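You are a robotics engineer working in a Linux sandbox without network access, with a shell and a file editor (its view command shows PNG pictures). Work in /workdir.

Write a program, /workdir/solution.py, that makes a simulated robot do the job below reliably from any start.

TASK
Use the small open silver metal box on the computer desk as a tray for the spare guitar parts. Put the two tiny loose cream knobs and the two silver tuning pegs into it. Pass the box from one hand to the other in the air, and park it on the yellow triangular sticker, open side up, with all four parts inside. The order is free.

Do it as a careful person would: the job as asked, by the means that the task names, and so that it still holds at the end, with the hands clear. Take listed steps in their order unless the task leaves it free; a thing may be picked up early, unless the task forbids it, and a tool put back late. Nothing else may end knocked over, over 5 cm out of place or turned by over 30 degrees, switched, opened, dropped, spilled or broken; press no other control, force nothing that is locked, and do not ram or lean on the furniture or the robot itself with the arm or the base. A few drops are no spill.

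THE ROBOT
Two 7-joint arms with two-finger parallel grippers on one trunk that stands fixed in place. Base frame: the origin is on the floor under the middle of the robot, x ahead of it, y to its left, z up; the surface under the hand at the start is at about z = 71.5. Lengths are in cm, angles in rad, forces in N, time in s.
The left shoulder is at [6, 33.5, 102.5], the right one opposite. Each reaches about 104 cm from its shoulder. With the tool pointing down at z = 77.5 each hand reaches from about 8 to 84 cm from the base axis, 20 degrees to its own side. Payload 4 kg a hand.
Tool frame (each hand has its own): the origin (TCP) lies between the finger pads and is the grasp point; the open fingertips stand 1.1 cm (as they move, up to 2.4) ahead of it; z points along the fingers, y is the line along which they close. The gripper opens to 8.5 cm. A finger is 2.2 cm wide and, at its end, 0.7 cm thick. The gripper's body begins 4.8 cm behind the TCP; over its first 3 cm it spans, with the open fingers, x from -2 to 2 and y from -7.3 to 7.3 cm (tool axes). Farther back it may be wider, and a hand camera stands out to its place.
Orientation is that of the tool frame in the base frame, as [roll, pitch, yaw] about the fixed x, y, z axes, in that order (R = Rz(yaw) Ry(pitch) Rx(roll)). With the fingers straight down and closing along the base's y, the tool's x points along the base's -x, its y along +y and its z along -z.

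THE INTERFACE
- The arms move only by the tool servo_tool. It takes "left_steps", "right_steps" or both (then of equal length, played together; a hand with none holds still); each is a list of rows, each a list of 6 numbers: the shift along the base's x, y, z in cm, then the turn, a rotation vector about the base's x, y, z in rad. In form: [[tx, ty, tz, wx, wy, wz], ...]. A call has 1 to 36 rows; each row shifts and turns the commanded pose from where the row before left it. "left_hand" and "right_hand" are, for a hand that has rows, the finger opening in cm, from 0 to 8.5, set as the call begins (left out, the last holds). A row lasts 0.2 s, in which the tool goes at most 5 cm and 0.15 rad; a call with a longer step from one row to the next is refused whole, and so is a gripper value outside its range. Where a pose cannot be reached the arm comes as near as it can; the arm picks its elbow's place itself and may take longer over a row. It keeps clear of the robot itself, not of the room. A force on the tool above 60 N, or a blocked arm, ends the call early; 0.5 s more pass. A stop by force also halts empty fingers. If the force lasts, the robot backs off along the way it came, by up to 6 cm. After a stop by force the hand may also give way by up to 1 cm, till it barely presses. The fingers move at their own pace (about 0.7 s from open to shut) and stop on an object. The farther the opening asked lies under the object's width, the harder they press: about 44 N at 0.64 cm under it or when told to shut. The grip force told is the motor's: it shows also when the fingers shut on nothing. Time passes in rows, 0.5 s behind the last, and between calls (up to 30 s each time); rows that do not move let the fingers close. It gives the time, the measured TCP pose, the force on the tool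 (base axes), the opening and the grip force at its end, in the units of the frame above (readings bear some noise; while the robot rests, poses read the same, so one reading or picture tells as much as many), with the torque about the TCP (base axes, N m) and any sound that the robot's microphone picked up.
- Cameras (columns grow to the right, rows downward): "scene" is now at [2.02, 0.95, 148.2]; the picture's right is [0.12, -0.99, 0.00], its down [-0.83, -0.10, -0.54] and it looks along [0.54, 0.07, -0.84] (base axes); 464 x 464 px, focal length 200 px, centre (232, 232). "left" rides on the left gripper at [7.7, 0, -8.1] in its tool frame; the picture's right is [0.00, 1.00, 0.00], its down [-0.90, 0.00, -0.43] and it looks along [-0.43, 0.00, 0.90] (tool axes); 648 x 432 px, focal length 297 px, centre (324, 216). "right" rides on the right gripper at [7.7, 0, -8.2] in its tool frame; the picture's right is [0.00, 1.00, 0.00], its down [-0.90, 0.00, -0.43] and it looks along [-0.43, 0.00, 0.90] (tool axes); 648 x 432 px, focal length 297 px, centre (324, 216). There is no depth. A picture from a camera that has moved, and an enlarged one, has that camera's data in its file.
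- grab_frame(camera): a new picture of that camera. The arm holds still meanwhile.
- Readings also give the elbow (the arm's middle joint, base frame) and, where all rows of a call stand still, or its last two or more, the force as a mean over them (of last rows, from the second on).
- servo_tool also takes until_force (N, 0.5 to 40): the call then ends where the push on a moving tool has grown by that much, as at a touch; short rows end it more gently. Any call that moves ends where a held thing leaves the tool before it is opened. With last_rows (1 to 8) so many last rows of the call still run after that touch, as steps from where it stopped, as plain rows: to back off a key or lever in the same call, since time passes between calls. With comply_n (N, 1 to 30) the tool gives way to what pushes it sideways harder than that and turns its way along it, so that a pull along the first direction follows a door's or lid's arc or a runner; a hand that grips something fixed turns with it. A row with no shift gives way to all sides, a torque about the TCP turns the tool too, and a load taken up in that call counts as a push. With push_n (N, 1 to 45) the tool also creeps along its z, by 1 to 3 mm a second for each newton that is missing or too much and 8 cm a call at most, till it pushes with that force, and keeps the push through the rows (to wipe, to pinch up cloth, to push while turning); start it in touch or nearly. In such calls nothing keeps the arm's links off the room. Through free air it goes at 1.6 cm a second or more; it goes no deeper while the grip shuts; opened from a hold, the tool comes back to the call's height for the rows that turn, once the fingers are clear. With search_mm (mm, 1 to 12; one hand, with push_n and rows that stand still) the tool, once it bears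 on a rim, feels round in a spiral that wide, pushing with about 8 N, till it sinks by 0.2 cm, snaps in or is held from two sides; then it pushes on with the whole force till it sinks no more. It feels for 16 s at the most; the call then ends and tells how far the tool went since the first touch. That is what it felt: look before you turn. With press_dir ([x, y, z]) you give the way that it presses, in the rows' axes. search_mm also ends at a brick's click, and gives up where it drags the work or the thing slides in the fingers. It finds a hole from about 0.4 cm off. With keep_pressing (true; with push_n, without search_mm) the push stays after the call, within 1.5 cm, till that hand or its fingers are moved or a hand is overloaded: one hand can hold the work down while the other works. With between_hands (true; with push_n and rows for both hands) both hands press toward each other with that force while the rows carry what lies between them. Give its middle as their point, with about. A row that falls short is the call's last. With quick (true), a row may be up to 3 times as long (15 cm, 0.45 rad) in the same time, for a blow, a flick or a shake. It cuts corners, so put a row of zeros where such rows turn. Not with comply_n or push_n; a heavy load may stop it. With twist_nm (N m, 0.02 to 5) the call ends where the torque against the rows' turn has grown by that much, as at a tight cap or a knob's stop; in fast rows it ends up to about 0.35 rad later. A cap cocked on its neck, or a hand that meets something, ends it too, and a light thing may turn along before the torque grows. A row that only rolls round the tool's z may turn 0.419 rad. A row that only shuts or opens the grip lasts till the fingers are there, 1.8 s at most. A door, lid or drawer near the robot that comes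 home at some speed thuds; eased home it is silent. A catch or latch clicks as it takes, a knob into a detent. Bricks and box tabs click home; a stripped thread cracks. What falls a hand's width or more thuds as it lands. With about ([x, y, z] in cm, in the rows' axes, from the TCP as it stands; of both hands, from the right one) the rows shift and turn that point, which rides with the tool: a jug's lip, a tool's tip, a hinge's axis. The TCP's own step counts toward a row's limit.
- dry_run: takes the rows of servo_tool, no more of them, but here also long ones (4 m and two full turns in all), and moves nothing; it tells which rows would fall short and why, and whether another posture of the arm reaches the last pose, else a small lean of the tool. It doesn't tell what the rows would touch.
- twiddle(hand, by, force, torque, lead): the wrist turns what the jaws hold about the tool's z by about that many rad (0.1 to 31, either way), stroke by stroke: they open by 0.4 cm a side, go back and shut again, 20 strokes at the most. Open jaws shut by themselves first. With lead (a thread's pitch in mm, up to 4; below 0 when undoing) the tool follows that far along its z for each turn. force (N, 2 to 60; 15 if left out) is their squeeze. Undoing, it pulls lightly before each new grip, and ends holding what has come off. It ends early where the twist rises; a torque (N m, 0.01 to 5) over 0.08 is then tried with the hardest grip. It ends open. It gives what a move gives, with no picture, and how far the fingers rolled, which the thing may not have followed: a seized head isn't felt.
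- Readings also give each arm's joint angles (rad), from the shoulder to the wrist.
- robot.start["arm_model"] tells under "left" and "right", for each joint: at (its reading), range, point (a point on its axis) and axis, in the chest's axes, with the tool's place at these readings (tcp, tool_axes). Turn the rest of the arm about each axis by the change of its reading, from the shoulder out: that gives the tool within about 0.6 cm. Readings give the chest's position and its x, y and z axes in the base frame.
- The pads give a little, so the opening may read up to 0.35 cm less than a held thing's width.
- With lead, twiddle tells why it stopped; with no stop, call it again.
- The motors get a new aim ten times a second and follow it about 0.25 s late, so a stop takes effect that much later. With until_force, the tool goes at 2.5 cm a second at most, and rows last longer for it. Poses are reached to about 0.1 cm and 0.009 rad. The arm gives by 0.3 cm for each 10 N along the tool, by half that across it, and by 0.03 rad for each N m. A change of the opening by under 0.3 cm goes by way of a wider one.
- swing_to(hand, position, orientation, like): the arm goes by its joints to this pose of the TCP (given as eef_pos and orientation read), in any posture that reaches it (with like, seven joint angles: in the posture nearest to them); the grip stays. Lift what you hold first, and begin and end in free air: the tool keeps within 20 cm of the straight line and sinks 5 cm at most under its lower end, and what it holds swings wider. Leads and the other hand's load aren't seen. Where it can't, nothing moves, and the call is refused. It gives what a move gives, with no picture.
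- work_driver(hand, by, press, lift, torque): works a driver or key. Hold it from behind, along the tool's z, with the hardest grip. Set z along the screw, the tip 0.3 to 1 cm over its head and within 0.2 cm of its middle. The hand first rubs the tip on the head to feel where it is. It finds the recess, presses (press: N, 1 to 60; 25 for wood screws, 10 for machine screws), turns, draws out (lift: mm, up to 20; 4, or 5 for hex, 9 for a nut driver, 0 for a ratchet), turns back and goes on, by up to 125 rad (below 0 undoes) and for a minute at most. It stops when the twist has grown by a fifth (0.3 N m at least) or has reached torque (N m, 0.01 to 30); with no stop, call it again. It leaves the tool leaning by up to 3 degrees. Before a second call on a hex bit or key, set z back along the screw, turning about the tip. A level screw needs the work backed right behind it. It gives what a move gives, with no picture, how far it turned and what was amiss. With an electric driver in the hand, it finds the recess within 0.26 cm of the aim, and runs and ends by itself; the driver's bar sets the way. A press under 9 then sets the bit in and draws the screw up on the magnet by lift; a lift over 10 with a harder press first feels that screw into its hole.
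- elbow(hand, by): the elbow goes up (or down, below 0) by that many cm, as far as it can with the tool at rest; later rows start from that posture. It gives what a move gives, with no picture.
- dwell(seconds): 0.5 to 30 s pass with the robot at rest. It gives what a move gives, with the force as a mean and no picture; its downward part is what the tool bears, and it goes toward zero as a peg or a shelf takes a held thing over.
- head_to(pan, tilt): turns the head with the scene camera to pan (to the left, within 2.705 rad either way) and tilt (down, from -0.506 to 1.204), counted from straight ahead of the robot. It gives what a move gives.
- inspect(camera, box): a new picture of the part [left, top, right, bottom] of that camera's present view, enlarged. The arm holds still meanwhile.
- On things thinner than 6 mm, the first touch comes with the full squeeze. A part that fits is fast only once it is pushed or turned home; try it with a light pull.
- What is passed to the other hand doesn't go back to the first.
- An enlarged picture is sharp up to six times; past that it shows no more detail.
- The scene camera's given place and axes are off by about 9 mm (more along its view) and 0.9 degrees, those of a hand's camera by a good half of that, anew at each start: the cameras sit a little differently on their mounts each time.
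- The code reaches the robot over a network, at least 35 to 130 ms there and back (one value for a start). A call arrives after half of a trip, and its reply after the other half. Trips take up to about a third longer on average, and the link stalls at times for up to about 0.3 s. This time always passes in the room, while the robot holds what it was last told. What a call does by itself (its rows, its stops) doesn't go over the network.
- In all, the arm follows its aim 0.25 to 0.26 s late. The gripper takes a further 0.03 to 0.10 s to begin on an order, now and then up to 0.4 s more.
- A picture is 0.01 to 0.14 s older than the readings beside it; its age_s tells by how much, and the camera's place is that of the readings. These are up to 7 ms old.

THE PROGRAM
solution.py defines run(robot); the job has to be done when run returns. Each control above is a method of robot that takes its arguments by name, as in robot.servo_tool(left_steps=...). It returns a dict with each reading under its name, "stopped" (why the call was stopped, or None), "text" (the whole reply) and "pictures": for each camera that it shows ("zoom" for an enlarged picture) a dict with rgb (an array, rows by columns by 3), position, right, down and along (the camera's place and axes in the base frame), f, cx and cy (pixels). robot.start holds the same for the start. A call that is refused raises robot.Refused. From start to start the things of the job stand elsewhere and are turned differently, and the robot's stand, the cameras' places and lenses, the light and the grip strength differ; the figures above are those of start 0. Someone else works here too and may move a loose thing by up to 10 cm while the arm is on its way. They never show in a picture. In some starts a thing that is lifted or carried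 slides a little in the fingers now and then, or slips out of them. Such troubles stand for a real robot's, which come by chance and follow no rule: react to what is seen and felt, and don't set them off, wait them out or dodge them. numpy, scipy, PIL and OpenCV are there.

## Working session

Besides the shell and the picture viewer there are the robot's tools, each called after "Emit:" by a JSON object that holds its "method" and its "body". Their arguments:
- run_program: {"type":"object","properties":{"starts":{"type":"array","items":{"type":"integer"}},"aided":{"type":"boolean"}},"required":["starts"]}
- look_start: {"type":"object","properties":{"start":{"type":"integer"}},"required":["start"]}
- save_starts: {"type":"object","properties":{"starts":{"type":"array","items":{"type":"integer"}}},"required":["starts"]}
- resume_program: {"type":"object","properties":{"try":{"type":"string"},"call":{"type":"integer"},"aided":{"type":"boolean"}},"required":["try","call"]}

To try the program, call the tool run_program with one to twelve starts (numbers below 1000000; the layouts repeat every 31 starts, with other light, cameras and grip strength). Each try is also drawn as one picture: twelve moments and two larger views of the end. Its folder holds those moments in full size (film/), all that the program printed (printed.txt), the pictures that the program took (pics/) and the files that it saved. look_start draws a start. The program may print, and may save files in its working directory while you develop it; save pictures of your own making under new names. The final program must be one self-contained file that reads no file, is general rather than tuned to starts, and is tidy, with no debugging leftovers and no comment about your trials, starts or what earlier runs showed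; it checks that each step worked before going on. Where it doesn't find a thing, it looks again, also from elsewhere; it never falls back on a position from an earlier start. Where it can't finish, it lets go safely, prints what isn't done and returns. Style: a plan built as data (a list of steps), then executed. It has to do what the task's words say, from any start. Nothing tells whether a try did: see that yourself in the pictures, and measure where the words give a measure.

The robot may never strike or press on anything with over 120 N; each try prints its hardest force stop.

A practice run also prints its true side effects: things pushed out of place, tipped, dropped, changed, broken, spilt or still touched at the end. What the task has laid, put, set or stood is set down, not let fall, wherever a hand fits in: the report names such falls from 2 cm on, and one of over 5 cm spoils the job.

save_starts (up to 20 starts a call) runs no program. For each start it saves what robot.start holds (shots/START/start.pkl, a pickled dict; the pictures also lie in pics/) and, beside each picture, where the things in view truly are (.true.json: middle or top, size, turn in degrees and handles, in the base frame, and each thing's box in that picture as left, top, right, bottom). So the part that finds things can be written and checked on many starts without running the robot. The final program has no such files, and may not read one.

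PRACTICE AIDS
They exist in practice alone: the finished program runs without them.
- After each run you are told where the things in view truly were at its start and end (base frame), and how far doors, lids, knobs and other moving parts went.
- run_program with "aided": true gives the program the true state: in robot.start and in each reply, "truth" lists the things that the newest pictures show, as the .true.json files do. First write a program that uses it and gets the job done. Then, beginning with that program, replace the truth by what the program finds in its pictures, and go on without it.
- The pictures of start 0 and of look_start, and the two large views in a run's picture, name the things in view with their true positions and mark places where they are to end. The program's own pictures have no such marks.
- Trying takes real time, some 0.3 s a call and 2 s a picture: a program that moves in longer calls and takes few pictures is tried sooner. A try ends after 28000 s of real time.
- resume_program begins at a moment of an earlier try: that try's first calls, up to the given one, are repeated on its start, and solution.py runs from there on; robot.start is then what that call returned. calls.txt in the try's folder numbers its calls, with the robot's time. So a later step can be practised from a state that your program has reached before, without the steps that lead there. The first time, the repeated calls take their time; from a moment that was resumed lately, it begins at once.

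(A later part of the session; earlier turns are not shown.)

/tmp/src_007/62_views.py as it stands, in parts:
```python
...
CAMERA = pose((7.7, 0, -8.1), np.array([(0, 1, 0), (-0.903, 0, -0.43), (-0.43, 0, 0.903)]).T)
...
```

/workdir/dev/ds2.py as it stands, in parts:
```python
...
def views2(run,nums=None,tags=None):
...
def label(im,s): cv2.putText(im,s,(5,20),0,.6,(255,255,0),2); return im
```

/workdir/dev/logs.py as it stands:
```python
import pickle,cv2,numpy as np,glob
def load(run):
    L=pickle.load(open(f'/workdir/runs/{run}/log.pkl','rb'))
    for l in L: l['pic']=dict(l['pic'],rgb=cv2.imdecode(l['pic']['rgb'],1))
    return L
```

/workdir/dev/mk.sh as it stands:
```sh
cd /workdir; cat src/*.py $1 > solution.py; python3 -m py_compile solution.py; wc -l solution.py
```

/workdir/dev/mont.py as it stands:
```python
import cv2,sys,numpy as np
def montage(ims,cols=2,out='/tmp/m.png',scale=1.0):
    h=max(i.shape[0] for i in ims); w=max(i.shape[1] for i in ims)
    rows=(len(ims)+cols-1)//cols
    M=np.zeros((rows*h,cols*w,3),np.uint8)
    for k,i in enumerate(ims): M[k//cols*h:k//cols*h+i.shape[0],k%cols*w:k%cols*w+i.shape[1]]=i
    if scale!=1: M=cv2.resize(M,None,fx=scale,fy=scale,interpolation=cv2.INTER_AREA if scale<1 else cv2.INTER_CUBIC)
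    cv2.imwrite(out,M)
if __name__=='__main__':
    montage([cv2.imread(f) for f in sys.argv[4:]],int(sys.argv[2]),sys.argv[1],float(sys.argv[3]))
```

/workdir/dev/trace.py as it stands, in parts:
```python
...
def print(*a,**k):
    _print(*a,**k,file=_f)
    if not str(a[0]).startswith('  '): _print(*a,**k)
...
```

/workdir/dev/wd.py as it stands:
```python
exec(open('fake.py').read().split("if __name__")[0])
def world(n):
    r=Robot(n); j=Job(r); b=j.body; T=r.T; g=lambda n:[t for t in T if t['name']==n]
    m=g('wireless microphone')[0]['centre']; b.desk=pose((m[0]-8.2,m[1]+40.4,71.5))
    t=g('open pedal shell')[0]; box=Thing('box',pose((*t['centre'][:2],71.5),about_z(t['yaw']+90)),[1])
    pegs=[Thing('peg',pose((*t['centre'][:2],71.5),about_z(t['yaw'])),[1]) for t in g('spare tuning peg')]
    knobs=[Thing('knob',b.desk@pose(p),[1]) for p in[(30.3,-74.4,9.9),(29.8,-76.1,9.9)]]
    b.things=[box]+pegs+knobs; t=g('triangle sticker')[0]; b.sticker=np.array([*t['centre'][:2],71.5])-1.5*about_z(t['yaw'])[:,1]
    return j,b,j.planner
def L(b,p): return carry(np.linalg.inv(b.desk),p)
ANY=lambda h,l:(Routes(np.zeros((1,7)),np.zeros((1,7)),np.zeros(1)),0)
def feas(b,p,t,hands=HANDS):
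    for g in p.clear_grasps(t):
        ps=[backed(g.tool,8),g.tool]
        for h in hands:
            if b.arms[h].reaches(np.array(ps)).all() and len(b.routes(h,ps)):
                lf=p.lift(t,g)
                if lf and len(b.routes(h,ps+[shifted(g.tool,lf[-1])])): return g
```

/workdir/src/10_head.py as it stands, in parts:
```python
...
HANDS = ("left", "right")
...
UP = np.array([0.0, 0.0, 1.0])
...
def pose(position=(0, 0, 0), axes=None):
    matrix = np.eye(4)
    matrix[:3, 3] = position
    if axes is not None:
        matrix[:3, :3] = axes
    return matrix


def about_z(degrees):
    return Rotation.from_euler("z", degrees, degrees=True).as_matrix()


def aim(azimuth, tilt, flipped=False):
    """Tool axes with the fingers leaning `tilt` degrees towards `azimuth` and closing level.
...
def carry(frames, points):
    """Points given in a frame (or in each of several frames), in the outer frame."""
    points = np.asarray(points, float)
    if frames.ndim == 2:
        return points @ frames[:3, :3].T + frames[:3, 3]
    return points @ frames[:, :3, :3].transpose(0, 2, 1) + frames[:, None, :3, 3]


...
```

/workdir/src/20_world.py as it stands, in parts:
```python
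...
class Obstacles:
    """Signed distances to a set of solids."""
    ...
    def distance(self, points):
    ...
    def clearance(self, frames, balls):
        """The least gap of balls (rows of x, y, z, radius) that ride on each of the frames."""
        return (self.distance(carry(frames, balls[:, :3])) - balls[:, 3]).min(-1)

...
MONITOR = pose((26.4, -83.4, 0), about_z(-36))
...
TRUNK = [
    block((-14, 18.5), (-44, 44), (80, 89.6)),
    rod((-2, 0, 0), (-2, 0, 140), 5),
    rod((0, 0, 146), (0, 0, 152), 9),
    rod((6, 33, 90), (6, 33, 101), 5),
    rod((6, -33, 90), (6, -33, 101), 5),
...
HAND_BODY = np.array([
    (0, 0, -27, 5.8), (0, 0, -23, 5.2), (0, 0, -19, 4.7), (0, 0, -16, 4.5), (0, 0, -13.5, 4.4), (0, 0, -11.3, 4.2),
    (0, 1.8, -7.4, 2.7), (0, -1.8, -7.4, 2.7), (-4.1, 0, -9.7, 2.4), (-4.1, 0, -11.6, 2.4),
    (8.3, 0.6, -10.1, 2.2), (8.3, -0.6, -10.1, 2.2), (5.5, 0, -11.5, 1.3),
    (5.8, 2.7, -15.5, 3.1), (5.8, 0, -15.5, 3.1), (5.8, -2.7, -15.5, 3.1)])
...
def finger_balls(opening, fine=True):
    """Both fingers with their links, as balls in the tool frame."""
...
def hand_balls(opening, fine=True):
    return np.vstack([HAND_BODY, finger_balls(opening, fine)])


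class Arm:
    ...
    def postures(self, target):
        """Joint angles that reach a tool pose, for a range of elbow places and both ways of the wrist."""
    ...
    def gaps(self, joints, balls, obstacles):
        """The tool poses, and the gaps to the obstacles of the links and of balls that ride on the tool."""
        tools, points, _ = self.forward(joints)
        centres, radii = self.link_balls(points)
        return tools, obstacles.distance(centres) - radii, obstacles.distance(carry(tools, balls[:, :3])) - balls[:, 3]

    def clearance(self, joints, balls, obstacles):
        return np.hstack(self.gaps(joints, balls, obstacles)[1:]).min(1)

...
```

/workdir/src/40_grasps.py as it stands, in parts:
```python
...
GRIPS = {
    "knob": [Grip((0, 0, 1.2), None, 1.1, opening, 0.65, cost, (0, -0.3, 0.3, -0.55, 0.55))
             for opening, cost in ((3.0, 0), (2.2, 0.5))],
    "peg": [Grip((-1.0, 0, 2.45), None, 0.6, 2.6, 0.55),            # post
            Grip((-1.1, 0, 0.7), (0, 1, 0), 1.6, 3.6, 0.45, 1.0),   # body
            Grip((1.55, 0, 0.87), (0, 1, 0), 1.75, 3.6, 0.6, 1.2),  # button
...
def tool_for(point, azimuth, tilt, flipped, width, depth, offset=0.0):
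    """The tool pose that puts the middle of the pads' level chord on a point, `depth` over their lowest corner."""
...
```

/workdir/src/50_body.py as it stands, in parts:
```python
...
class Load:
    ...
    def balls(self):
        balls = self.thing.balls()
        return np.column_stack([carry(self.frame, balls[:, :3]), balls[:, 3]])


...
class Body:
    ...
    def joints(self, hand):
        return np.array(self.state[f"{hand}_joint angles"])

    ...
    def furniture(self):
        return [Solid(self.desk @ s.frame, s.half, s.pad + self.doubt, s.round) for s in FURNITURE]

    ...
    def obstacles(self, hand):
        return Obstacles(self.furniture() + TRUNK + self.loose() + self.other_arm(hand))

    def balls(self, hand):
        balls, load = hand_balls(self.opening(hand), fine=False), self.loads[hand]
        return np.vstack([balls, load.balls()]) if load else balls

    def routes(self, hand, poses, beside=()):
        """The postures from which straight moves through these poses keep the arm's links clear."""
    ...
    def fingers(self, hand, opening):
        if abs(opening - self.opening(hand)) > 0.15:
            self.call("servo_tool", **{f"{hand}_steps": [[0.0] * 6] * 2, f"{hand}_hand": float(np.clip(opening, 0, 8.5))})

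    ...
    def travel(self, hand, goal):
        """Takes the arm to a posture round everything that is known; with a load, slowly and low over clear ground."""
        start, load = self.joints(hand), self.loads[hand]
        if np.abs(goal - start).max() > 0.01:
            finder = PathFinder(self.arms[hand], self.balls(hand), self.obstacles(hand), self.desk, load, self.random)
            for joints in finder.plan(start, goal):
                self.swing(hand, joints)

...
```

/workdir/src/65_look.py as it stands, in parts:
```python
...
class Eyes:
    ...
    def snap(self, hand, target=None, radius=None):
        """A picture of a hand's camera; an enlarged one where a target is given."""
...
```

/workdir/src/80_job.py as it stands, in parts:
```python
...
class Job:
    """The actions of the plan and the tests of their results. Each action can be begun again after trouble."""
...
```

```bash
cd /workdir/runs/009_start51 && grep -n -B14 -A6 'knob slipped' trace.txt | cut -c1-200; grep -v '^    #' trace.txt | cut -c1-200 | sed -n '12,45p'
```

```text
69-    #76 t201.3 swing r [  5.72 -90.64  42.97] az-103 t37 w2.97 F1.4  
70-    #77 t204.7 swing r [ 24.63 -68.29  19.79] az-75 t47 w2.97 F1.6  
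71-    #78 t205.7 swing r [ 27.79 -67.44  18.2 ] az-70 t48 w2.97 F1.8  
72-  check #79 [0.98, 1.22] knob True [ 30.32 -74.45   9.9 ] err[ 0.02 -0.05  0.01] lean0/0 0s
73-    #80 t207.5 servo r [ 28.83 -70.21  15.64] az-69 t48 w2.97 F0.4  
74-    #81 t210.0 servo r [ 29.74 -73.08  12.85] az-70 t48 w2.97 F0.8  
75-    #82 t211.4 servo r [ 29.73 -73.06  12.87] az-70 t48 w1.06 F1.1  
76-    #83 t212.5 servo r [ 29.85 -73.03  13.78] az-70 t48 w1.06 F1.0  
77-    #84 t214.1 servo r [ 29.02 -71.13  16.37] az-70 t48 w1.06 F0.6  
78-    #85 t219.4 swing r [ 27.5  -63.38  14.18] az-66 t41 w0.99 F0.6  
79-    #86 t220.8 swing r [ 30.23 -61.43  15.38] az-59 t41 w0.99 F0.4  
80-    #87 t222.0 swing r [ 32.25 -55.03  13.95] az-48 t38 w0.99 F0.8  
81-    #88 t223.3 swing r [ 30.95 -44.99  12.15] az-32 t32 w0.01 F2.0  STOP ng left the tool; the commanded pose is now the measured one
82-    #89 t224.9 dwell r [ 31.04 -45.27  12.24] az-32 t32 w0.01 F0.3  
83:trouble in 'put the first knob into the box': the knob slipped out of the right hand
84-    #90 t228.2 swing r [ 24.3  -68.68  22.61] az-41 t9 w0.01 F1.5  
85-    #91 t229.5 swing r [ 24.5  -73.08  24.45] az-30 t10 w0.01 F0.6  
86-    #92 t231.4 servo r [ 24.5  -73.07  24.45] az-31 t10 w8.52 F0.6  
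87-  check #94 [1.35, 1.35] knob True [ 29.8  -76.11   9.9 ] err[-0.   -0.01  0.01] lean0/0 0s
88-    #95 t238.4 servo r [ 24.5  -73.07  24.45] az-31 t10 w2.96 F0.6  
89-    #96 t242.4 swing r [ 27.65 -73.31  23.67] az-38 t34 w2.96 F0.6  
trouble in 'put the first knob into the box': the knob slipped out of the right hand
  check #94 [1.35, 1.35] knob True [ 29.8  -76.11   9.9 ] err[-0.   -0.01  0.01] lean0/0 0s
  check #98 [1.34, 1.3] knob True [ 29.83 -76.11   9.9 ] err[ 0.03 -0.01  0.01] lean0/0 0s
  check #118 [1.3, 1.05] box True [ 9.06 -6.34  0.1 ] err[ 0.06 -0.04  0.01] yaw0 lean0/0 0s
  check_stowed #123 [0.24] knob seen=False [-3.48 -0.05  0.4 ] err[-0.19 -0.03  0.01] lean0/0 0s
  check #124 [1.21, 1.1] box True [ 9.06 -6.36  0.1 ] err[ 0.06 -0.06  0.01] yaw0 lean0/0 0s
  pick_out #134 [0.24, 0.49, 0.26, 0.45] knob NONE [array([ 19., -51.,   4.]), array([ 22., -47.,   4.]), array([ 22., -53.,   3.]), array([ 24., -39.,   4.])] 3s
  pick_out #142 [0.35, 0.32, 0.4, 0.48, 0.3] knob NONE [array([32., -6.,  1.]), array([33., -3.,  1.]), array([ 24., -63.,   8.]), array([37., -3.,  1.]), array([40., -7.,  1.])] 2s
  pick_out #153 [0.48, 0.4, 0.5, 0.45, 0.5] knob NONE [array([ 24., -63.,   9.]), array([ 21., -93.,   9.]), array([ 40., -59.,   8.]), array([ 23., -79.,   9.]), array([ 26., -61.,   9.])] 4s
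  pick_out #163 [0.44, 0.3, 0.53, 0.3, 0.38] knob NONE [array([ 30., -33.,   4.]), array([  5., -51.,   1.]), array([ 22., -15.,   4.]), array([ 18., -17.,   4.]), array([ 30., -25.,   5.])] 3s
  pick_out #174 [0.0, 0.0, 0.0, 0.3, 0.33] knob NONE [array([ 28., -68.,   8.]), array([ 27., -86.,   8.]), array([ 28., -64.,   8.]), array([31., -8.,  1.]), array([ 23., -80.,   9.])] 1s
  pick_out #181 [0.34, 0.34, 0.52, 0.3, 0.24] knob NONE [array([18., -0.,  1.]), array([31., -7.,  1.]), array([ 28., -12.,   5.]), array([36., -2.,  1.]), array([ 21., -38.,   4.])] 3s
  pick_out #191 [0.24, 0.57] knob NONE [array([  6., -53.,   1.]), array([ 13., -38.,   1.])] 2s
  pick_out #201 [0.75, 0.5, 0.44, 0.33, 0.31] knob [ 27.93 -22.81   3.79] err[-2.6  23.74  0.96] lean99/103 4s
  check #205 [0.37] knob False [ 27.93 -22.81   3.79] err[-2.6  23.74  0.96] lean99/103 0s
trouble in 'put the second knob into the box': the knob is no longer where it was seen
  pick_out #220 [0.29, 0.33, 0.33, 0.52, 0.52] knob NONE [array([ 17., -17.,   4.]), array([ 17., -28.,   4.]), array([ 22., -16.,   4.]), array([ 21., -20.,   4.]), array([ 21., -15.,   4.])] 4s
  pick_out #229 [0.31, 0.46, 0.46] knob NONE [array([ 22., -52.,   4.]), array([ 24., -39.,   4.]), array([ 22., -47.,   4.])] 3s
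  pick_out #238 [0.34, 0.3, 0.2, 0.26, 0.43] knob NONE [array([39., -9.,  1.]), array([31., -8.,  1.]), array([37., -5.,  1.]), array([ 22., -38.,   3.]), array([37., -1.,  0.])] 2s
  pick_out #246 [0.73, 0.55, 0.55, 0.28, 0.35] knob NONE [array([ 28., -23.,   4.]), array([13., -6.,  1.]), array([ 29., -32.,   4.]), array([ 4., -5.,  1.]), array([ 20., -30.,   5.])] 3s
  pick_out #252 [0.4, 0.55, 0.39, 0.13, 0.51] knob NONE [array([21.,  0.,  1.]), array([ 24., -37.,   4.]), array([31., -7.,  1.]), array([34., -6.,  1.]), array([ 28., -11.,   4.])] 3s
  pick_out #263 [0.46, 0.34, 0.44, 0.26, 0.47] knob NONE [array([ 23., -62.,   9.]), array([31., -6.,  2.]), array([37., -3.,  1.]), array([41., -8.,  1.]), array([ 29., -14.,   4.])] 2s
  pick_out #270 [0.43, 0.27, 0.63, 0.38, 0.34] knob NONE [array([ 30., -33.,   4.]), array([  4., -52.,   1.]), array([ 22., -15.,   4.]), array([ 30., -25.,   5.]), array([ 18., -21.,   4.])] 3s
  pick_out #276 [0.24, 0.54] knob NONE [array([  6., -53.,   1.]), array([ 13., -38.,   1.])] 2s
  pick_out #287 [0.45, 0.41, 0.49, 0.33, 0.48] knob NONE [array([ 24., -62.,   8.]), array([ 21., -93.,   9.]), array([ 23., -78.,   9.]), array([ 18., -56.,   4.]), array([ 26., -61.,   9.])] 3s
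  pick_out #301 [0.0, 0.28, 0.0, 0.0, 0.36] knob NONE [array([ 27., -86.,   8.]), array([31., -8.,  1.]), array([ 30., -85.,   8.]), array([ 30., -64.,   8.]), array([ 22., -79.,   8.])] 1s
trouble in 'put the second knob into the box': the knob was not found
  pick_out #310 [0.25, 0.29, 0.34, 0.32, 0.32] knob NONE [array([ 21., -25.,   4.]), array([ 17., -18.,   4.]), array([ 22., -16.,   4.]), array([ 18., -32.,   4.]), array([ 22., -23.,   4.])] 4s
  pick_out #319 [0.37] knob NONE [array([ 25., -36.,   4.])] 1s
  pick_out #327 [0.44, 0.21, 0.26, 0.28, 0.21] knob NONE [array([ 27., -48.,   4.]), array([39., -9.,  1.]), array([ 22., -38.,   3.]), array([32., -9.,  1.]), array([37., -5.,  1.])] 2s
  pick_out #334 [0.77, 0.57, 0.51, 0.3, 0.0] knob [ 28.27 -22.71   3.79] err[-2.45 23.75  0.96] lean99/103 3s
  check #338 [0.36] knob False [ 28.27 -22.71   3.79] err[-2.45 23.75  0.96] lean99/103 0s
trouble in 'put the second knob into the box': the knob is no longer where it was seen
  pick_out #351 [0.3, 0.28, 0.56, 0.25, 0.29] knob NONE [array([ 17., -17.,   4.]), array([ 17., -24.,   4.]), array([ 22., -17.,   4.]), array([ 17., -28.,   4.]), array([ 21., -20.,   4.])] 4s
```

```bash
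cd /workdir && cat dev/ds2.py | head -40; ls runs/009_start38/pics | head -5; ls runs/009_start38/pics | wc -l; python3 -c "
import pickle
L=pickle.load(open('runs/009_start38/log.pkl','rb'))['log']
print([(l['n'],l['tag'],l['cam'][0],int(l['zoom'])) for l in L if 105<l['n']<170])"; for s in 31 39 43; do grep -h -B3 -A3 'slipped' runs/009_start$s/trace.txt | cut -c1-150; echo; done
```

```text
"""views of runs logged by trace.py"""
exec(open('/workdir/dev/ds.py').read())
def views2(run,nums=None,tags=None):
    d=glob.glob(f'/workdir/runs/{run}')[0]; P=pickle.load(open(d+'/log.pkl','rb')); V=[]
    F=sorted(f for f in glob.glob(d+'/pics/*.png') if 'scene' not in f and '/000_' not in f); assert len(F)==len(P['log'])
    for l,f in zip(P['log'],F):
        if nums and l['n'] not in nums or tags and l['tag'] not in tags: continue
        rgb=cv2.imread(f)[...,::-1].copy()
        st=l['st']; sol=[s.within(P['desk']) for s in FURNITURE[1:]]
        for h in HANDS: sol+=hand_solids(tool_of(st,h),st[h+'_width'])
        v=View(rgb,l['focal'],l['centre'],l['told'],l['cam'],Obstacles(sol)).mount(P['mounts'][l['cam']]); v.wood=P['woods'][l['cam']]
        v.n=l['n']; v.tag=l['tag']; v.truth=l['truth'] or []; v.things=true_things(v.truth); v.desk=P['desk']; v.st=st; v.log=l; v.belief=[Thing(k,f) for k,f in l['things']]; V.append(v)
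    return V
def label(im,s): cv2.putText(im,s,(5,20),0,.6,(255,255,0),2); return im
000_left.json
000_left.png
000_right.json
000_right.png
000_scene.json
434
[(107, 'check_stowed', 'r', 1), (108, 'check', 'r', 0), (114, 'look', 'r', 0), (116, 'look', 'r', 0), (117, 'pick_out', 'r', 1), (118, 'pick_out', 'r', 1), (120, 'look', 'r', 0), (122, 'look', 'r', 0), (123, 'pick_out', 'r', 1), (124, 'pick_out', 'r', 1), (126, 'look', 'r', 0), (128, 'look', 'r', 0), (129, 'pick_out', 'r', 1), (130, 'pick_out', 'r', 1), (132, 'look', 'r', 0), (134, 'look', 'r', 0), (135, 'pick_out', 'r', 1), (136, 'pick_out', 'r', 1), (138, 'look', 'r', 0), (140, 'look', 'r', 0), (141, 'pick_out', 'r', 1), (142, 'pick_out', 'r', 1), (144, 'look', 'r', 0), (146, 'look', 'r', 0), (147, 'pick_out', 'r', 1), (148, 'pick_out', 'r', 1), (150, 'look', 'r', 0), (152, 'look', 'r', 0), (153, 'pick_out', 'r', 1), (154, 'pick_out', 'r', 1), (156, 'look', 'r', 0), (158, 'look', 'r', 0), (159, 'pick_out', 'r', 1), (160, 'pick_out', 'r', 1), (162, 'look', 'r', 0), (164, 'look', 'r', 0), (165, 'pick_out', 'r', 1), (166, 'pick_out', 'r', 1), (167, 'pick_out', 'r', 1), (168, 'pick_out', 'r', 1), (169, 'pick_out', 'r', 1)]
    #119 t287.6 swing r [ 19.47 -39.47   9.21] az-79 t21 w0.95 F0.5  
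    #120 t288.9 swing r [ 15.55 -32.12   8.7 ] az-77 t16 w0.0 F0.3  STOP ng left the tool; the commanded pose is now the measured one
    #121 t290.5 dwell r [ 15.56 -32.15   8.72] az-77 t16 w0.0 F1.9  
trouble in 'put the second knob into the box': the knob slipped out of the right hand
    #122 t292.0 servo r [ 15.51 -32.05   9.91] az-77 t16 w0.0 F0.5  
    #123 t294.3 swing r [ 22.66 -47.79  22.58] az-66 t30 w0.0 F0.7  
    #124 t298.3 swing r [ -5.42 -85.04  44.23] az-107 t15 w0.0 F0.6  
--
    #199 t483.1 servo l [  8.89 -26.1    4.43] az0 t10 w0.62 F1.2  
    #200 t485.0 servo l [  8.74 -25.97   8.93] az0 t10 w0.62 F0.7  
    #201 t487.2 swing l [  9.03 -21.14   8.16] az-18 t9 w0.0 F0.5  
trouble in 'put the second peg into the box': the peg slipped out of the left hand
    #202 t487.9 servo l [  9.01 -21.11   8.14] az-17 t9 w0.0 F0.9  STOP ng left the tool; the commanded pose is now the measured one
    #203 t489.4 dwell r [-14.   -87.16  42.47] az-90 t0 w0.0 F0.4  
trouble in 'put the second peg into the box': the left hand fell short of its aim (stopped in row 1 (left hand): the held thing left the tool; the com

    #151 t352.0 servo l [  7.9  -26.35   4.37] az-121 t0 w2.57 F1.0  
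    #152 t353.4 servo l [  7.93 -26.38   4.36] az138 t0 w0.6 F0.9  
    #153 t355.4 servo l [  7.95 -26.54   8.75] az-170 t0 w0.0 F0.8  
trouble in 'put the first peg into the box': the peg slipped out of the left hand
    #154 t359.3 swing l [  7.96 -26.51   8.71] az-170 t0 w0.0 F0.7  STOP ng left the tool; the commanded pose is now the measured one
    #155 t361.0 dwell r [ -8.63 -92.05  42.48] az-122 t0 w1.7 F0.9  
trouble in 'put the first peg into the box': the left arm did not arrive (stopped (left hand): the held thing left the tool; the commanded pose is now
--
    #194 t454.5 servo l [  6.71 -23.82   4.22] az96 t0 w2.6 F1.6  
    #195 t456.0 servo l [  6.71 -23.82   4.22] az91 t0 w0.61 F0.3  
    #196 t457.8 servo l [  6.78 -23.7    8.85] az-30 t0 w0.0 F0.9  
trouble in 'put the second peg into the box': the peg slipped out of the left hand
    #197 t458.6 servo l [  6.73 -23.73   8.86] az-81 t0 w0.0 F0.5  STOP ng left the tool; the commanded pose is now the measured one
    #198 t460.3 dwell r [ -8.63 -92.05  42.48] az-122 t0 w1.7 F1.0  
trouble in 'put the second peg into the box': the left hand fell short of its aim (stopped in row 1 (left hand): the held thing left the tool; the com

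    #153 t367.4 servo l [ 11.17 -17.41   4.19] az30 t0 w0.63 F1.0  
    #154 t369.2 servo l [ 11.15 -17.43   8.88] az-150 t0 w0.63 F0.6  
    #155 t371.3 swing l [ 10.04 -12.51   9.66] az-36 t6 w0.0 F0.5  
trouble in 'put the first peg into the box': the peg slipped out of the left hand
    #156 t376.1 swing l [ 10.07 -12.53   9.67] az-35 t6 w0.0 F1.3  STOP ng left the tool; the commanded pose is now the measured one
    #157 t377.7 dwell r [-13.85 -87.04  42.51] az99 t0 w1.72 F0.7  
trouble in 'put the first peg into the box': the left arm did not arrive (stopped (left hand): the held thing left the tool; the commanded pose is now
```

```bash
cd /workdir/dev && export OMP_NUM_THREADS=1 && cat ds.py | head -50; cat > t40.py <<'EOF'
exec(open('ds2.py').read())
V=views2('009_start38',nums=[114,116,163,164])
ims=[]
for v in V:
    print(v.n,carry(np.linalg.inv(v.desk),v.eye))
    ims.append(label(v.rgb.copy(),str(v.n)))
V2=views2('009_start51',nums=range(125,135))
for v in V2:
    if not v.log['zoom']: ims.append(label(v.rgb.copy(),'51:'+str(v.n))); print(v.n,carry(np.linalg.inv(v.desk),v.eye))
ims=ims[:6]
while len(ims)%2: ims.append(ims[0]*0)
cv2.imwrite('/tmp/a.png',np.vstack([np.hstack(ims[i:i+2]) for i in range(0,len(ims),2)])[...,::-1])
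EOF
python3 t40.py
```

```text
"""dataset helpers: logged pictures as calibrated views"""
import sys,pickle,time,json,types,os,glob
for f in sorted(glob.glob('/workdir/src/[1-6]*.py')): exec(compile(open(f).read(),f,'exec'))
from logs import load
from mont import montage
np.set_printoptions(precision=2,suppress=True,linewidth=170)
NAMES={'open pedal shell':'box','spare guitar knob':'knob','spare tuning peg':'peg'}
def true_things(truth):
    out=[]
    for t in truth:
        k=NAMES.get(t['name'])
        if k: out.append(Thing(k,pose((*t['centre'][:2],t['foot_top_z'][0]),about_z(t['yaw']+(90 if k=='box' else 0))))); out[-1].tilt=t['tilt']
    return out
def tool_of(st,h): return pose(st[h+'_eef_pos'],Rotation.from_euler('xyz',st[h+'_orientation']).as_matrix())
def views(run):
    L=load(run); f=f'/workdir/runs/{run}/cal.pkl'; V=[]
    for l in L:
        st=l['st']; sol=[s.within(l['desk']) for s in FURNITURE[1:]]
        for h in HANDS: sol+=hand_solids(tool_of(st,h),st[h+'_width'])
        v=View.of(l['pic'],l['cam'],Obstacles(sol)); v.tag=l['tag']; v.truth=l['truth']; v.things=true_things(l['truth']); v.desk=l['desk']; v.st=st; v.run=run; V.append(v)
    if not os.path.exists(f):
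        cal={h:calibrate([v for v in V if v.hand==h and v.tag in('up','survey')],V[-1].desk) for h in HANDS}; pickle.dump(cal,open(f,'wb')); print(run,cal)
    cal=pickle.load(open(f,'rb'))
    for v in V: v.mount(cal[v.hand][0])
    G=plane_grid(V[0].desk,(1,16),(-70,-1),0,1.)
    for h in HANDS:
        w=np.median(np.concatenate([v.sample(v.warmth(),G)[v.shows(G)] for v in V if v.hand==h and v.tag=='survey']))
        for v in V:
            if v.hand==h: v.wood=float(w)
    return V
def dots(v,t,col=(0,255,0),im=None,step=.12):
    im=v.rgb[...,::-1].copy() if im is None else im
    for p in v.project(carry(t.frame,contour(t,v.eye,step)[0])):
        if np.abs(p).max()<3000: cv2.circle(im,(p*16).astype(int),12,col,-1,cv2.LINE_AA,4)
    return im
def draw(v,solids,col=(0,255,0),im=None):
    im=v.rgb[...,::-1].copy() if im is None else im
    for s in solids:
        p=v.project(outline_points(s))
        if np.abs(p).max()<5000: cv2.polylines(im,[(cv2.convexHull(p.astype(np.float32))*16).astype(np.int32)],True,col,1,cv2.LINE_AA,4)
    return im
114 [ 10.37 -86.86  41.26]
116 [ 15.26 -66.16  34.8 ]
164 [ 16.47 -66.33  27.15]
128 [ 20.35 -52.68  30.36]
130 [ 16.09 -37.26  27.66]
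```

View /tmp/a.png

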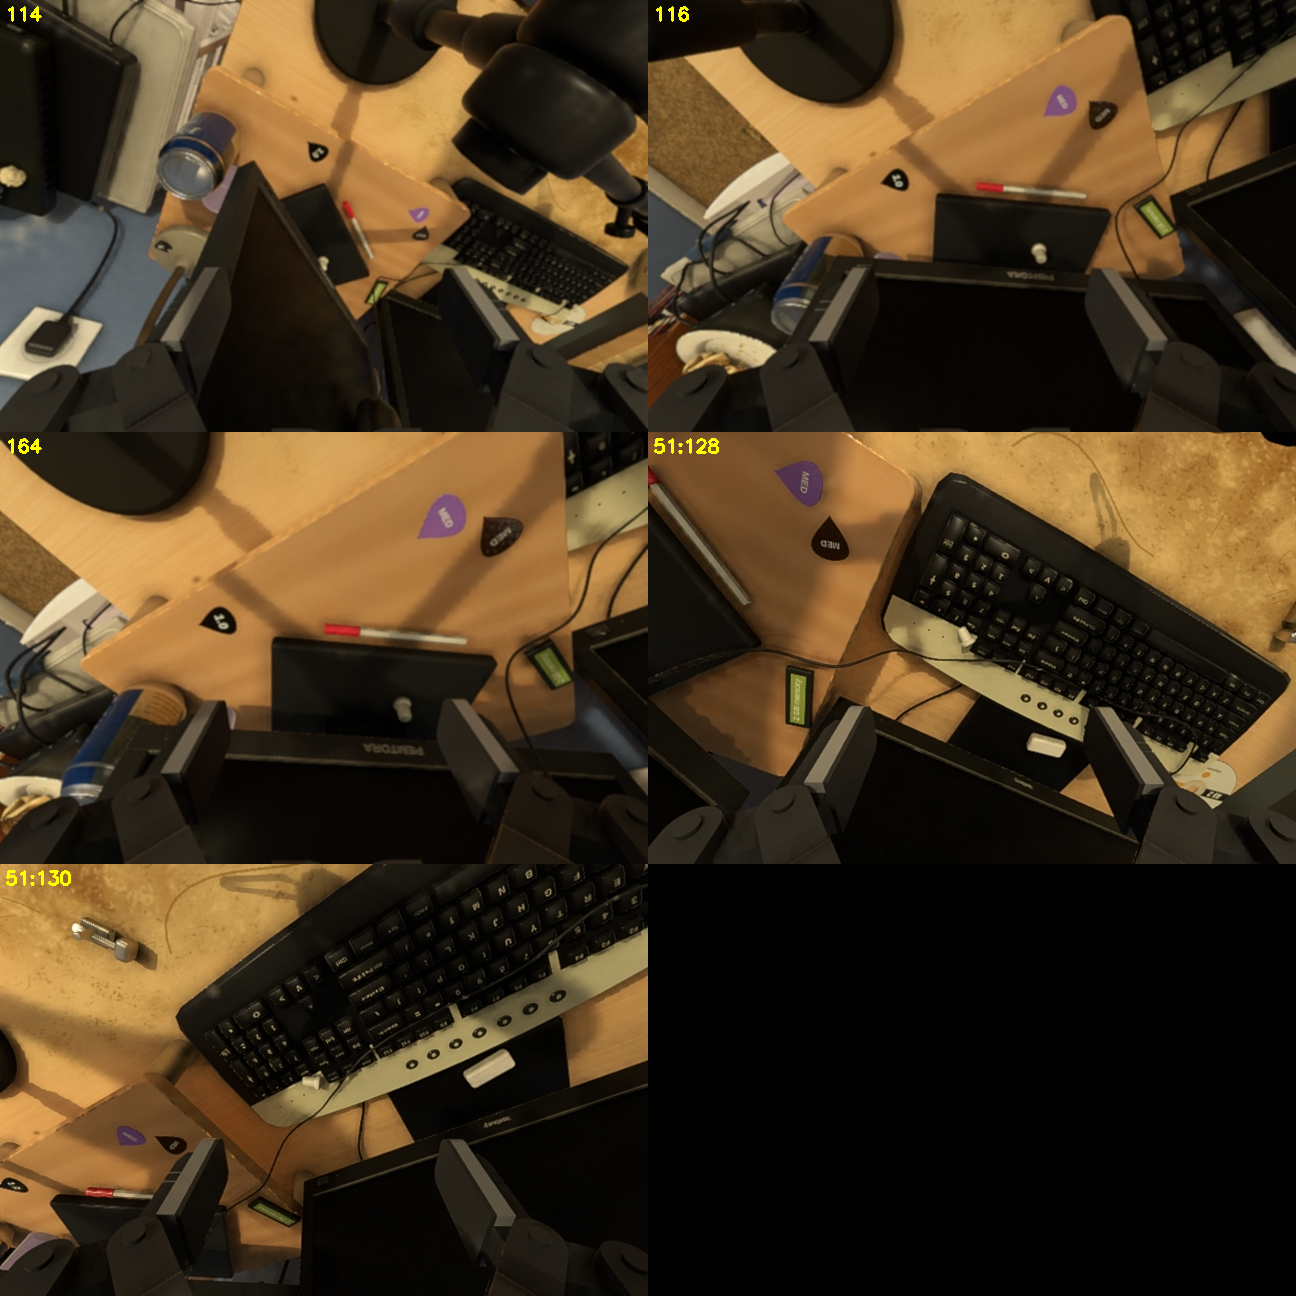

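```bash
cd /workdir/dev && export OMP_NUM_THREADS=1 && grep -h "knob" ../runs/007_start4/trace.txt | grep -v '^    #' | cut -c1-150 | head -12; cat > t41.py <<'EOF'
exec(open('wd.py').read())
j,b,p=world(int(sys.argv[1]))
k=b.things[-1]; k.frame=b.desk@MONITOR@pose((float(sys.argv[2]),float(sys.argv[3]),9.9)); b.things=[k]
F=b.furniture()+TRUNK
grip=GRIPS['knob'][1]
wide=finger_balls(grip.opening)
for fl in(False,True):
  for tilt in(48,54,60,66,70,74):
    row=[]
    for az in range(-90,1,10):
        best=None
        for off in(0,-.3,-.55):
            T=tool_for(carry(k.frame,grip.point),az,tilt,fl,grip.width,grip.depth,off)
            c=[min(Obstacles([s]).clearance(T,np.vstack([HAND_BODY,wide])),9) for s in F]
            c[4]+=.3
            i=int(np.argmin(c))
            if best is None or c[i]>best[0]: best=(c[i],i,T)
        c,i,T=best; s=''
        if c>-.5:
            for h in HANDS:
                q=b.arms[h].postures(T)
                s+=f"{h[0]}{b.arms[h].gaps(q,HAND_BODY,Obstacles(F))[1].min(1).max():.0f}" if len(q) else h[0]+'-'
        row.append(f'{c:4.1f}/{i:<2d}{s:7s}')
    print(int(fl),tilt,' '.join(row))
EOF
python3 t41.py 7 1.86 17.3
```

```text
  pick_out #38 [0.39, 1.2] knob [ 29.92 -76.06   9.9 ] err[-0.08  0.04  0.  ] lean0/0 0s
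  pick_out #38 [0.39, 1.2] knob [ 30.42 -74.36   9.9 ] err[-0.08  0.04  0.  ] lean0/0 0s
  check #122 [1.23, 1.01] knob True [ 30.43 -74.38   9.9 ] err[-0.07  0.02  0.  ] lean0/0 0s
  check_load #128 [0.26] knob moved[-0.4   0.44 -0.05] err[-0.52  0.61 -0.1 ] lean1/2 0s
trouble in 'put the first knob into the box': no free way for the arm
  check_load #159 [0.39] knob moved[-0.47  0.52  0.19] err[-0.95  0.22  0.15] lean0/0 0s
  check #165 [1.15, 1.14] knob True [  9.3  -28.19   0.  ] err[ 0.   -0.09  0.  ] lean0/0 0s
  check #190 [1.17, 1.15] knob True [  9.3 -28.2   0. ] err[ 0.  -0.1  0. ] lean0/0 0s
  check_load #195 [0.38] knob moved[ 1.28 -0.75 -0.68] err[ 0.9  -0.01 -0.8 ] lean33/1 0s
  check_stowed #206 [0.45] knob seen=True [3.89 0.07 0.5 ] err[-0.08 -0.18  0.1 ] lean0/0 0s
  check #214 [1.37, 1.39] knob True [ 30.27 -76.04   9.9 ] err[-0.03  0.06  0.  ] lean0/0 0s
  check #219 [1.23, 1.08] knob True [ 30.29 -76.09   9.9 ] err[-0.01  0.01  0.  ] lean0/0 0s
0 48 -6.4/11        -3.4/11        -2.1/8         -1.4/8         -1.1/8         -0.7/8         -0.8/8         -1.2/8         -1.4/8         -2.2/8        
0 54 -6.4/11        -3.3/11        -1.8/8         -1.1/8         -0.8/8         -0.4/8 l3r4    -0.4/8 l1r1    -0.9/8         -1.1/8         -1.9/8        
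0 60 -6.4/11        -3.2/11        -1.4/8         -0.9/8         -0.5/8 l-0r6   -0.2/3 l2r2    -1.3/18        -2.3/18        -2.2/17        -2.3/17       
0 66 -6.4/11        -3.2/11        -1.7/3         -1.7/3         -1.7/3         -1.7/3         -2.7/18        -4.3/18        -3.0/17        -2.0/17       
0 70 -6.4/11        -3.2/11        -2.7/3         -2.7/3         -2.7/3         -2.7/3         -2.7/3         -4.1/18        -2.7/3         -2.7/3        
0 74 -6.4/11        -3.2/11        -2.7/3         -2.7/3         -2.7/3         -2.7/3         -2.7/3         -2.7/18        -2.7/3         -2.7/3        
1 48 -6.4/11        -3.2/10        -3.2/10        -3.2/10        -2.7/10        -2.0/10        -1.6/10        -1.3/10        -1.4/8         -2.2/8        
1 54 -6.4/11        -2.5/8         -2.2/10        -1.8/10        -0.9/10        -0.4/8 l3r4    -0.4/8 l1r1    -0.9/8         -1.1/8         -1.9/8        
1 60 -6.4/11        -2.2/11        -1.4/8         -0.9/8         -0.5/8 l-0r6   -0.0/8 l2r2    -1.3/18        -2.3/18        -2.2/17        -2.3/17       
1 66 -6.4/11        -2.2/11        -0.9/8         -0.5/8         -0.2/8 l-1r4    0.1/9 l1r1    -2.7/18        -4.3/18        -3.0/17        -2.0/17       
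1 70 -6.4/11        -2.2/11        -0.7/11        -0.4/9 l1r5    -0.2/9 l-2r3    0.1/9 l-1r-1  -2.6/18        -4.1/18        -2.4/17        -1.0/17       
1 74 -6.4/11        -2.2/11        -0.8/11        -0.5/9         -0.3/9 l-2r2   -0.0/9 l-2r-2  -1.5/18        -2.7/18        -1.3/17        -0.7/9        
```

```bash
cd /workdir/dev && export OMP_NUM_THREADS=1 && cat > t42.py <<'EOF'
exec(open('ds2.py').read())
seen=set()
for f in glob.glob('/workdir/shots/0/pics/*.true.json')+glob.glob('/workdir/shots/2/pics/*.true.json'):
    for t in json.load(open(f))['things']:
        if ('monitor' in t['name'] or 'headph' in t['name'] or 'keyboard' in t['name'] or 'riser' in t['name'] or 'pen' in t['name']) and t['name'] not in seen: seen.add(t['name']); print({k:v for k,v in t.items() if k not in('box',)})
for d in sorted(glob.glob('/workdir/runs/00[79]*')):
    if not os.path.exists(d+'/log.pkl'): continue
    P=pickle.load(open(d+'/log.pkl','rb')); S=[]
    for l in P['log']:
        for t in l['truth'] or []:
            if t['name']=='spare guitar knob':
                p=carry(np.linalg.inv(P['desk']@MONITOR),t['centre'])
                if p[2]>8 and p[2]<11.2 and not any(np.linalg.norm(p-q)<.5 for q in S): S.append(p)
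    print(d[-11:],[s.round(1).tolist() for s in S])
EOF
python3 t42.py
```

```text
{'name': 'open pedal shell', 'centre': [46.0, 9.5, 73.3], 'size': [6.6, 12.0, 3.6], 'yaw': -38.0, 'tilt': 0, 'foot_top_z': [71.5, 75.1]}
{'name': 'square monitor screen', 'centre': [76.4, -32.3, 100.8], 'handles': [[69.1, -40.2, 115.8]], 'moves': 'turns', 'axis': [0.59, 0.81, 0.0], 'pivot': [79.1, -34.3, 96.4], 'now': -0.1, 'shut_open': [-2.0, 15.0]}
/007_start1 [[-1.9, 9.8, 10.8], [-1.3, 8.1, 10.8]]
007_start10 [[-2.2, 9.5, 10.8], [-1.6, 7.9, 10.8]]
007_start16 [[-1.8, 9.8, 10.8], [-1.3, 8.2, 10.8]]
007_start24 [[-1.9, 9.6, 10.8], [-1.3, 7.9, 10.8]]
/007_start3 [[-2.2, 9.5, 10.8], [-1.6, 7.8, 10.8]]
/007_start4 [[-2.0, 9.7, 10.8], [-1.4, 8.0, 10.8], [4.0, 8.2, 10.8]]
009_start31 [[-2.0, 9.4, 10.8], [-1.4, 7.7, 10.8]]
009_start33 [[-2.0, 9.6, 10.8], [-1.4, 7.9, 10.8]]
009_start36 [[-1.9, 9.8, 10.8], [-1.3, 8.1, 10.8]]
009_start37 [[-2.1, 9.6, 10.8], [-1.5, 8.0, 10.8]]
009_start38 [[-2.0, 9.7, 10.8], [-1.4, 8.1, 10.8], [1.9, 17.3, 10.8]]
009_start39 [[-1.9, 9.8, 10.8], [-1.3, 8.1, 10.8]]
009_start40 [[-2.1, 9.9, 10.8], [-1.5, 8.3, 10.8]]
009_start42 [[-2.1, 9.8, 10.8], [-1.5, 8.2, 10.8]]
009_start43 [[-2.1, 9.6, 10.8], [-1.5, 8.0, 10.8]]
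009_start44 [[-1.9, 9.7, 10.8], [-1.3, 8.1, 10.8]]
009_start45 [[-2.0, 9.6, 10.8], [-1.4, 7.9, 10.8]]
009_start51 [[-2.1, 9.6, 10.8], [-1.5, 7.9, 10.8]]
```

```bash
cd /workdir/dev && export OMP_NUM_THREADS=1 && cat > t43.py <<'EOF'
exec(open('wd.py').read())
j,b,p=world(int(sys.argv[1]))
F=b.furniture()+TRUNK; O=Obstacles(F); OF=Obstacles(F[:4]+F[5:])
wide=np.vstack([HAND_BODY,finger_balls(2.2)])
for y in(7,8.2,10,12,14,17,19):
  row=[]
  for x in(0,1,2,3,4,5,6):
    P=carry(b.desk@MONITOR,(x,y,9.9+.9))
    if O.distance(P)<.8: row.append(' '*22); continue
    C=[(az,t,fl) for az in range(-70,1,5) for t in(48,54,60,63,66,69,72,75,78) for fl in(0,1)]
    T=[]
    for az,t,fl in C:
        A=aim(az,t,fl); ah=about_z(az)[:,0]; r=np.radians(t)
        corner=P-.65*UP+ah*.0
        tip=corner+1.1*(np.cos(r)*ah+np.sin(r)*UP)
        T.append(pose(tip-2.4*A[:,2],A))
    T=np.array(T); c=OF.clearance(T,wide); best=(-9,)
    for i in np.argsort(-c):
        if c[i]<best[0]: break
        q=b.arms['right'].postures(T[i])
        if len(q):
            l=b.arms['right'].gaps(q,HAND_BODY,O)[1].min(1).max()
            best=max(best,(min(c[i],l*.5+.3),l,C[i]))
    row.append(f'{best[0]:4.1f} L{best[1]:2.0f} {best[2][0]:3d},{best[2][1]},{best[2][2]}    ')
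  print(f'{y:4}',''.join(row))
EOF
python3 t43.py 7
```

```text
   7  0.9 L 2 -15,72,0     0.5 L 2 -15,72,0     0.1 L 1 -15,72,1    -0.1 L 1 -60,72,1    -0.2 L-1 -20,72,1    -0.5 L-1 -20,72,1    -0.5 L-1 -25,75,1    
 8.2  1.0 L 2 -60,66,1     0.4 L 1 -60,69,1     0.1 L 1 -15,72,1    -0.1 L 0 -15,72,1    -0.5 L-0 -15,72,1    -0.5 L 1 -15,75,1    -0.5 L-1 -20,75,1    
  10  1.0 L 3 -60,66,1     0.5 L 1 -55,66,1     0.1 L 1 -10,72,1                                                                                            
  12  1.4 L 2 -55,66,1     0.7 L 2 -55,69,1    -0.2 L-0 -50,69,1                                                                                            
  14  1.5 L 3 -50,63,1     0.7 L 2 -50,66,1    -0.1 L 0 -50,72,1                                                                                            
  17  1.4 L 2 -50,66,1     0.9 L 1 -40,63,1     0.1 L 0 -45,72,1                                                                                            
  19  1.4 L 2 -50,66,1     1.0 L 1 -40,66,1     0.2 L 1 -40,69,1                                                                                            
```

```bash
cd /workdir && export OMP_NUM_THREADS=1 && python3 -c "
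import pickle,numpy as np
P=pickle.load(open('runs/009_start38/log.pkl','rb'))
open('dev/pre38.py','w').write('DESK=np.array(%r)\nMOUNTS={h:np.array(v) for h,v in %r.items()}\nWOODS=%r\n'%(P['desk'].tolist(),{h:v.tolist() for h,v in P['mounts'].items()},P['woods']))
"; cat > dev/x1.py <<'EOF'

def setup(robot):
    job=Job(robot); b=job.body; b.desk=DESK; job.eyes.mounts=MOUNTS; job.eyes.woods=WOODS; return job,b,job.eyes
def _run(robot):
    job,b,e=setup(robot); M=b.desk@MONITOR; h='right'
    b.fingers(h,6)
    for (x,y,z),az,t in [((-4.5,15,16),-45,56),((-5,9,16),-55,56),((-4,7,16),-15,56),((-5,12,17),-65,50)]:
        T=pose(carry(M,(x,y,z)),aim(az,t)); r=b.routes(h,[T])
        print(x,y,az,len(r),b.obstacles(h).clearance(T,b.balls(h)))
        if not len(r) or b.obstacles(h).clearance(T,b.balls(h))<.5: continue
        try: b.travel(h,r.best(b.joints(h)))
        except Trouble as tr: print(tr); continue
        e.snap(h); e.snap(h,carry(M,(3,12,13)),6)
EOF
cat dev/pre38.py dev/trace.py dev/x1.py > /tmp/x.py; sh dev/mk.sh /tmp/x.py
cd dev; cat > t44.py <<'EOF'
exec(open('wd.py').read())
j,b,p=world(7); M=b.desk@MONITOR; h='right'
for (x,y,z),az,t in [((-4.5,15,16),-45,56),((-5,9,16),-55,56),((-4,7,16),-15,56),((-5,12,17),-65,50)]:
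    T=pose(carry(M,(x,y,z)),aim(az,t)); r=b.routes(h,[T])
    print(x,y,az,len(r),b.obstacles(h).clearance(T,hand_balls(6)),L(b,(T@CAMERA)[:3,3]))
print(list(b.robot.start))
EOF
python3 t44.py; sed -n '116,120p' ../runs/009_start38/calls.txt | cut -c1-150
```

```text
2126 solution.py
-4.5 15 -45 28 1.5810532569885254 [ 23.8 -60.8  14.1]
-5 9 -55 28 1.0490901947021483 [ 21.3 -64.2  14.1]
-4 7 -15 0 -5.530778419971466 [ 16.6 -72.5  14.1]
-5 12 -65 27 1.1516022682189941 [ 24.7 -60.6  16.3]
['stopped', 'text', 'time_s', 'left_eef_pos', 'left_orientation', 'left_contact_force', 'left_torque', 'left_width', 'left_gripper_force', 'left_joint angles', 'left_elbow', 'right_eef_pos', 'right_orientation', 'right_contact_force', 'right_torque', 'right_width', 'right_gripper_force', 'right_joint angles', 'right_elbow', 'chest position', 'chest axes', 'head pan, tilt', 'pictures', 'arm_model']
116 281.2 s grab_frame
117 281.5 s inspect
118 282.4 s inspect
119 290.9 s swing_to
120 291.0 s grab_frame
```

```bash
cd /workdir && sed -i 's/((-4,7,16),-15,56)/((-7,8,18),-36,42)/' dev/x1.py dev/t44.py && cat dev/pre38.py dev/trace.py dev/x1.py > /tmp/x.py; sh dev/mk.sh /tmp/x.py; cd dev; python3 t44.py | head -4
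```

```text
2126 solution.py
-4.5 15 -45 28 1.5810532569885254 [ 23.8 -60.8  14.1]
-5 9 -55 28 1.0490901947021483 [ 21.3 -64.2  14.1]
-7 8 -36 0 -1.423807954788208 [ 16.4 -66.3  18.9]
-5 12 -65 27 1.1516022682189941 [ 24.7 -60.6  16.3]
```

Emit:
{"method": "resume_program", "body": {"try": "009_start38", "call": 118, "aided": true}}

```text
start 38: the program crashed; ended at 295 s after 6 calls; force stops 0; side effects: headphone cord is still touched; picture: runs/010_start38/film.png
truly, at the start (base frame, cm): spare guitar knob middle [70.3, -34.4, 82.3], turned -90.0 degrees; open pedal shell middle [46.3, 1.9, 73.3], turned 98.0 degrees; spare guitar knob middle [69.8, -36.0, 82.3], turned -90.0 degrees; spare tuning peg middle [44.3, 18.7, 73.0], turned 14.0 degrees; spare tuning peg middle [45.2, -6.8, 73.0], turned 153.0 degrees; triangle sticker middle [55.1, 33.2, 71.5], turned -90.0 degrees; wireless microphone middle [48.2, -0.4, 91.1], turned -90.0 degrees; alt key middle [61.1, 21.3, 73.6], slid to -0.0 (shut 0.0, open 0.3); function key middle [61.0, 23.6, 73.6], slid to -0.0 (shut 0.0, open 0.3); control key middle [60.9, 25.9, 73.6], slid to -0.0 (shut 0.0, open 0.3); letter z key middle [62.9, 22.1, 73.7], slid to -0.0 (shut 0.0, open 0.3); letter x key middle [62.9, 20.3, 73.7], slid to -0.0 (shut 0.0, open 0.3); shift key middle [62.8, 25.0, 73.7], slid to -0.0 (shut 0.0, open 0.3); letter c key middle [63.0, 18.4, 73.7], slid to -0.0 (shut 0.0, open 0.3); space key middle [61.3, 14.5, 73.5], slid to -0.0 (shut 0.0, open 0.3); letter v key middle [63.1, 16.6, 73.7], slid to -0.0 (shut 0.0, open 0.3)
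truly, at the end (base frame, cm): spare guitar knob middle [70.2, -34.4, 82.3], turned -61.0 degrees; open pedal shell middle [53.9, 33.1, 73.4], turned 144.0 degrees; spare guitar knob middle [69.7, -36.4, 82.3], turned -88.0 degrees; spare tuning peg middle [52.5, 16.3, 73.0], turned -5.0 degrees; spare tuning peg middle [45.2, -6.8, 73.0], turned 153.0 degrees; triangle sticker middle [55.1, 33.2, 71.5], turned -90.0 degrees; ballpoint pen middle [71.5, -28.0, 80.4], turned -36.0 degrees; pen cap middle [68.7, -31.7, 80.4], turned -36.0 degrees; square monitor middle [78.7, -34.3, 88.5], turned -126.0 degrees; guitar pick middle [67.1, -20.1, 80.1], turned -70.0 degrees; square monitor screen middle [76.4, -32.2, 100.7], turned to -0.2 degrees (shut -2.0, open 15.0); guitar pick middle [63.5, -39.8, 80.1], turned -20.0 degrees; square monitor power button middle [66.5, -43.4, 87.1], slid to -0.0 (shut 0.0, open 0.2); memory module middle [81.2, -18.0, 80.2], turned -165.0 degrees; small glass middle [71.9, -47.3, 82.6], turned -90.0 degrees; headphones middle [80.2, -27.1, 108.7], turned -126.0 degrees
truly, parts that move: alt key slides from 0 (shut) to 3 (open) mm: -0 at the start, -0 to -0 on the way, -0 at the end; function key slides from 0 (shut) to 3 (open) mm: -0 at the start, -0 to -0 on the way, -0 at the end; control key slides from 0 (shut) to 3 (open) mm: -0 at the start, -0 to -0 on the way, -0 at the end; letter z key slides from 0 (shut) to 3 (open) mm: -0 at the start, -0 to -0 on the way, -0 at the end; letter x key slides from 0 (shut) to 3 (open) mm: -0 at the start, -0 to -0 on the way, -0 at the end; shift key slides from 0 (shut) to 3 (open) mm: -0 at the start, -0 to -0 on the way, -0 at the end; letter c key slides from 0 (shut) to 3 (open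) mm: -0 at the start, -0 to -0 on the way, -0 at the end; space key slides from 0 (shut) to 3 (open) mm: -0 at the start, -0 to -0 on the way, -0 at the end
-4.5 15 -45 28 1.5924668312072754
cpu 3 sim 295.2
Traceback (most recent call last):
  File "solution.py", line 2110, in run
    try: _run(robot)
         ~~~~^^^^^^^
  File "solution.py", line 2126, in _run
    e.snap(h); e.snap(h,carry(M,(3,12,13)),6)
               ~~~~~~^^^^^^^^^^^^^^^^^^^^^^^^
  File "solution.py", line 2075, in _sn
    v=_snap(s,hand,*a); b=s.body
  File "solution.py", line 1577, in snap
    whole = View.of(body.robot.start["pictures"][hand], hand, None)
                    ~~~~~~~~~~~~~~~~~~~~~~~~~~~~^^^^^^
KeyError: 'right'
```

```bash
cd /workdir/runs/010_start38 && cat trace.txt | cut -c1-150; ls pics film
```

```text
    #1 t284.5 servo r [ 23.29 -70.21  27.72] az-31 t10 w6.0 F0.2  
-4.5 15 -45 28 1.5924668312072754
    #2 t287.9 swing r [ 29.16 -52.67  16.35] az29 t27 w6.0 F0.7  
    #3 t290.1 swing r [ 31.82 -59.34  15.1 ] az6 t38 w6.0 F0.9  
    #4 t293.3 swing r [ 32.85 -63.08  15.51] az-29 t50 w6.0 F0.8  
    #5 t295.2 swing r [ 31.59 -68.54  16.01] az-45 t56 w6.0 F0.3  
cpu 3 sim 295.2
film:
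00_0s.png
01_21s.png
02_43s.png
03_55s.png
04_80s.png
05_130s.png
06_147s.png
07_172s.png
08_196s.png
09_219s.png
10_265s.png
11_295s.png

pics:
144_zoom.json
144_zoom.png
150_right.json
150_right.png
```

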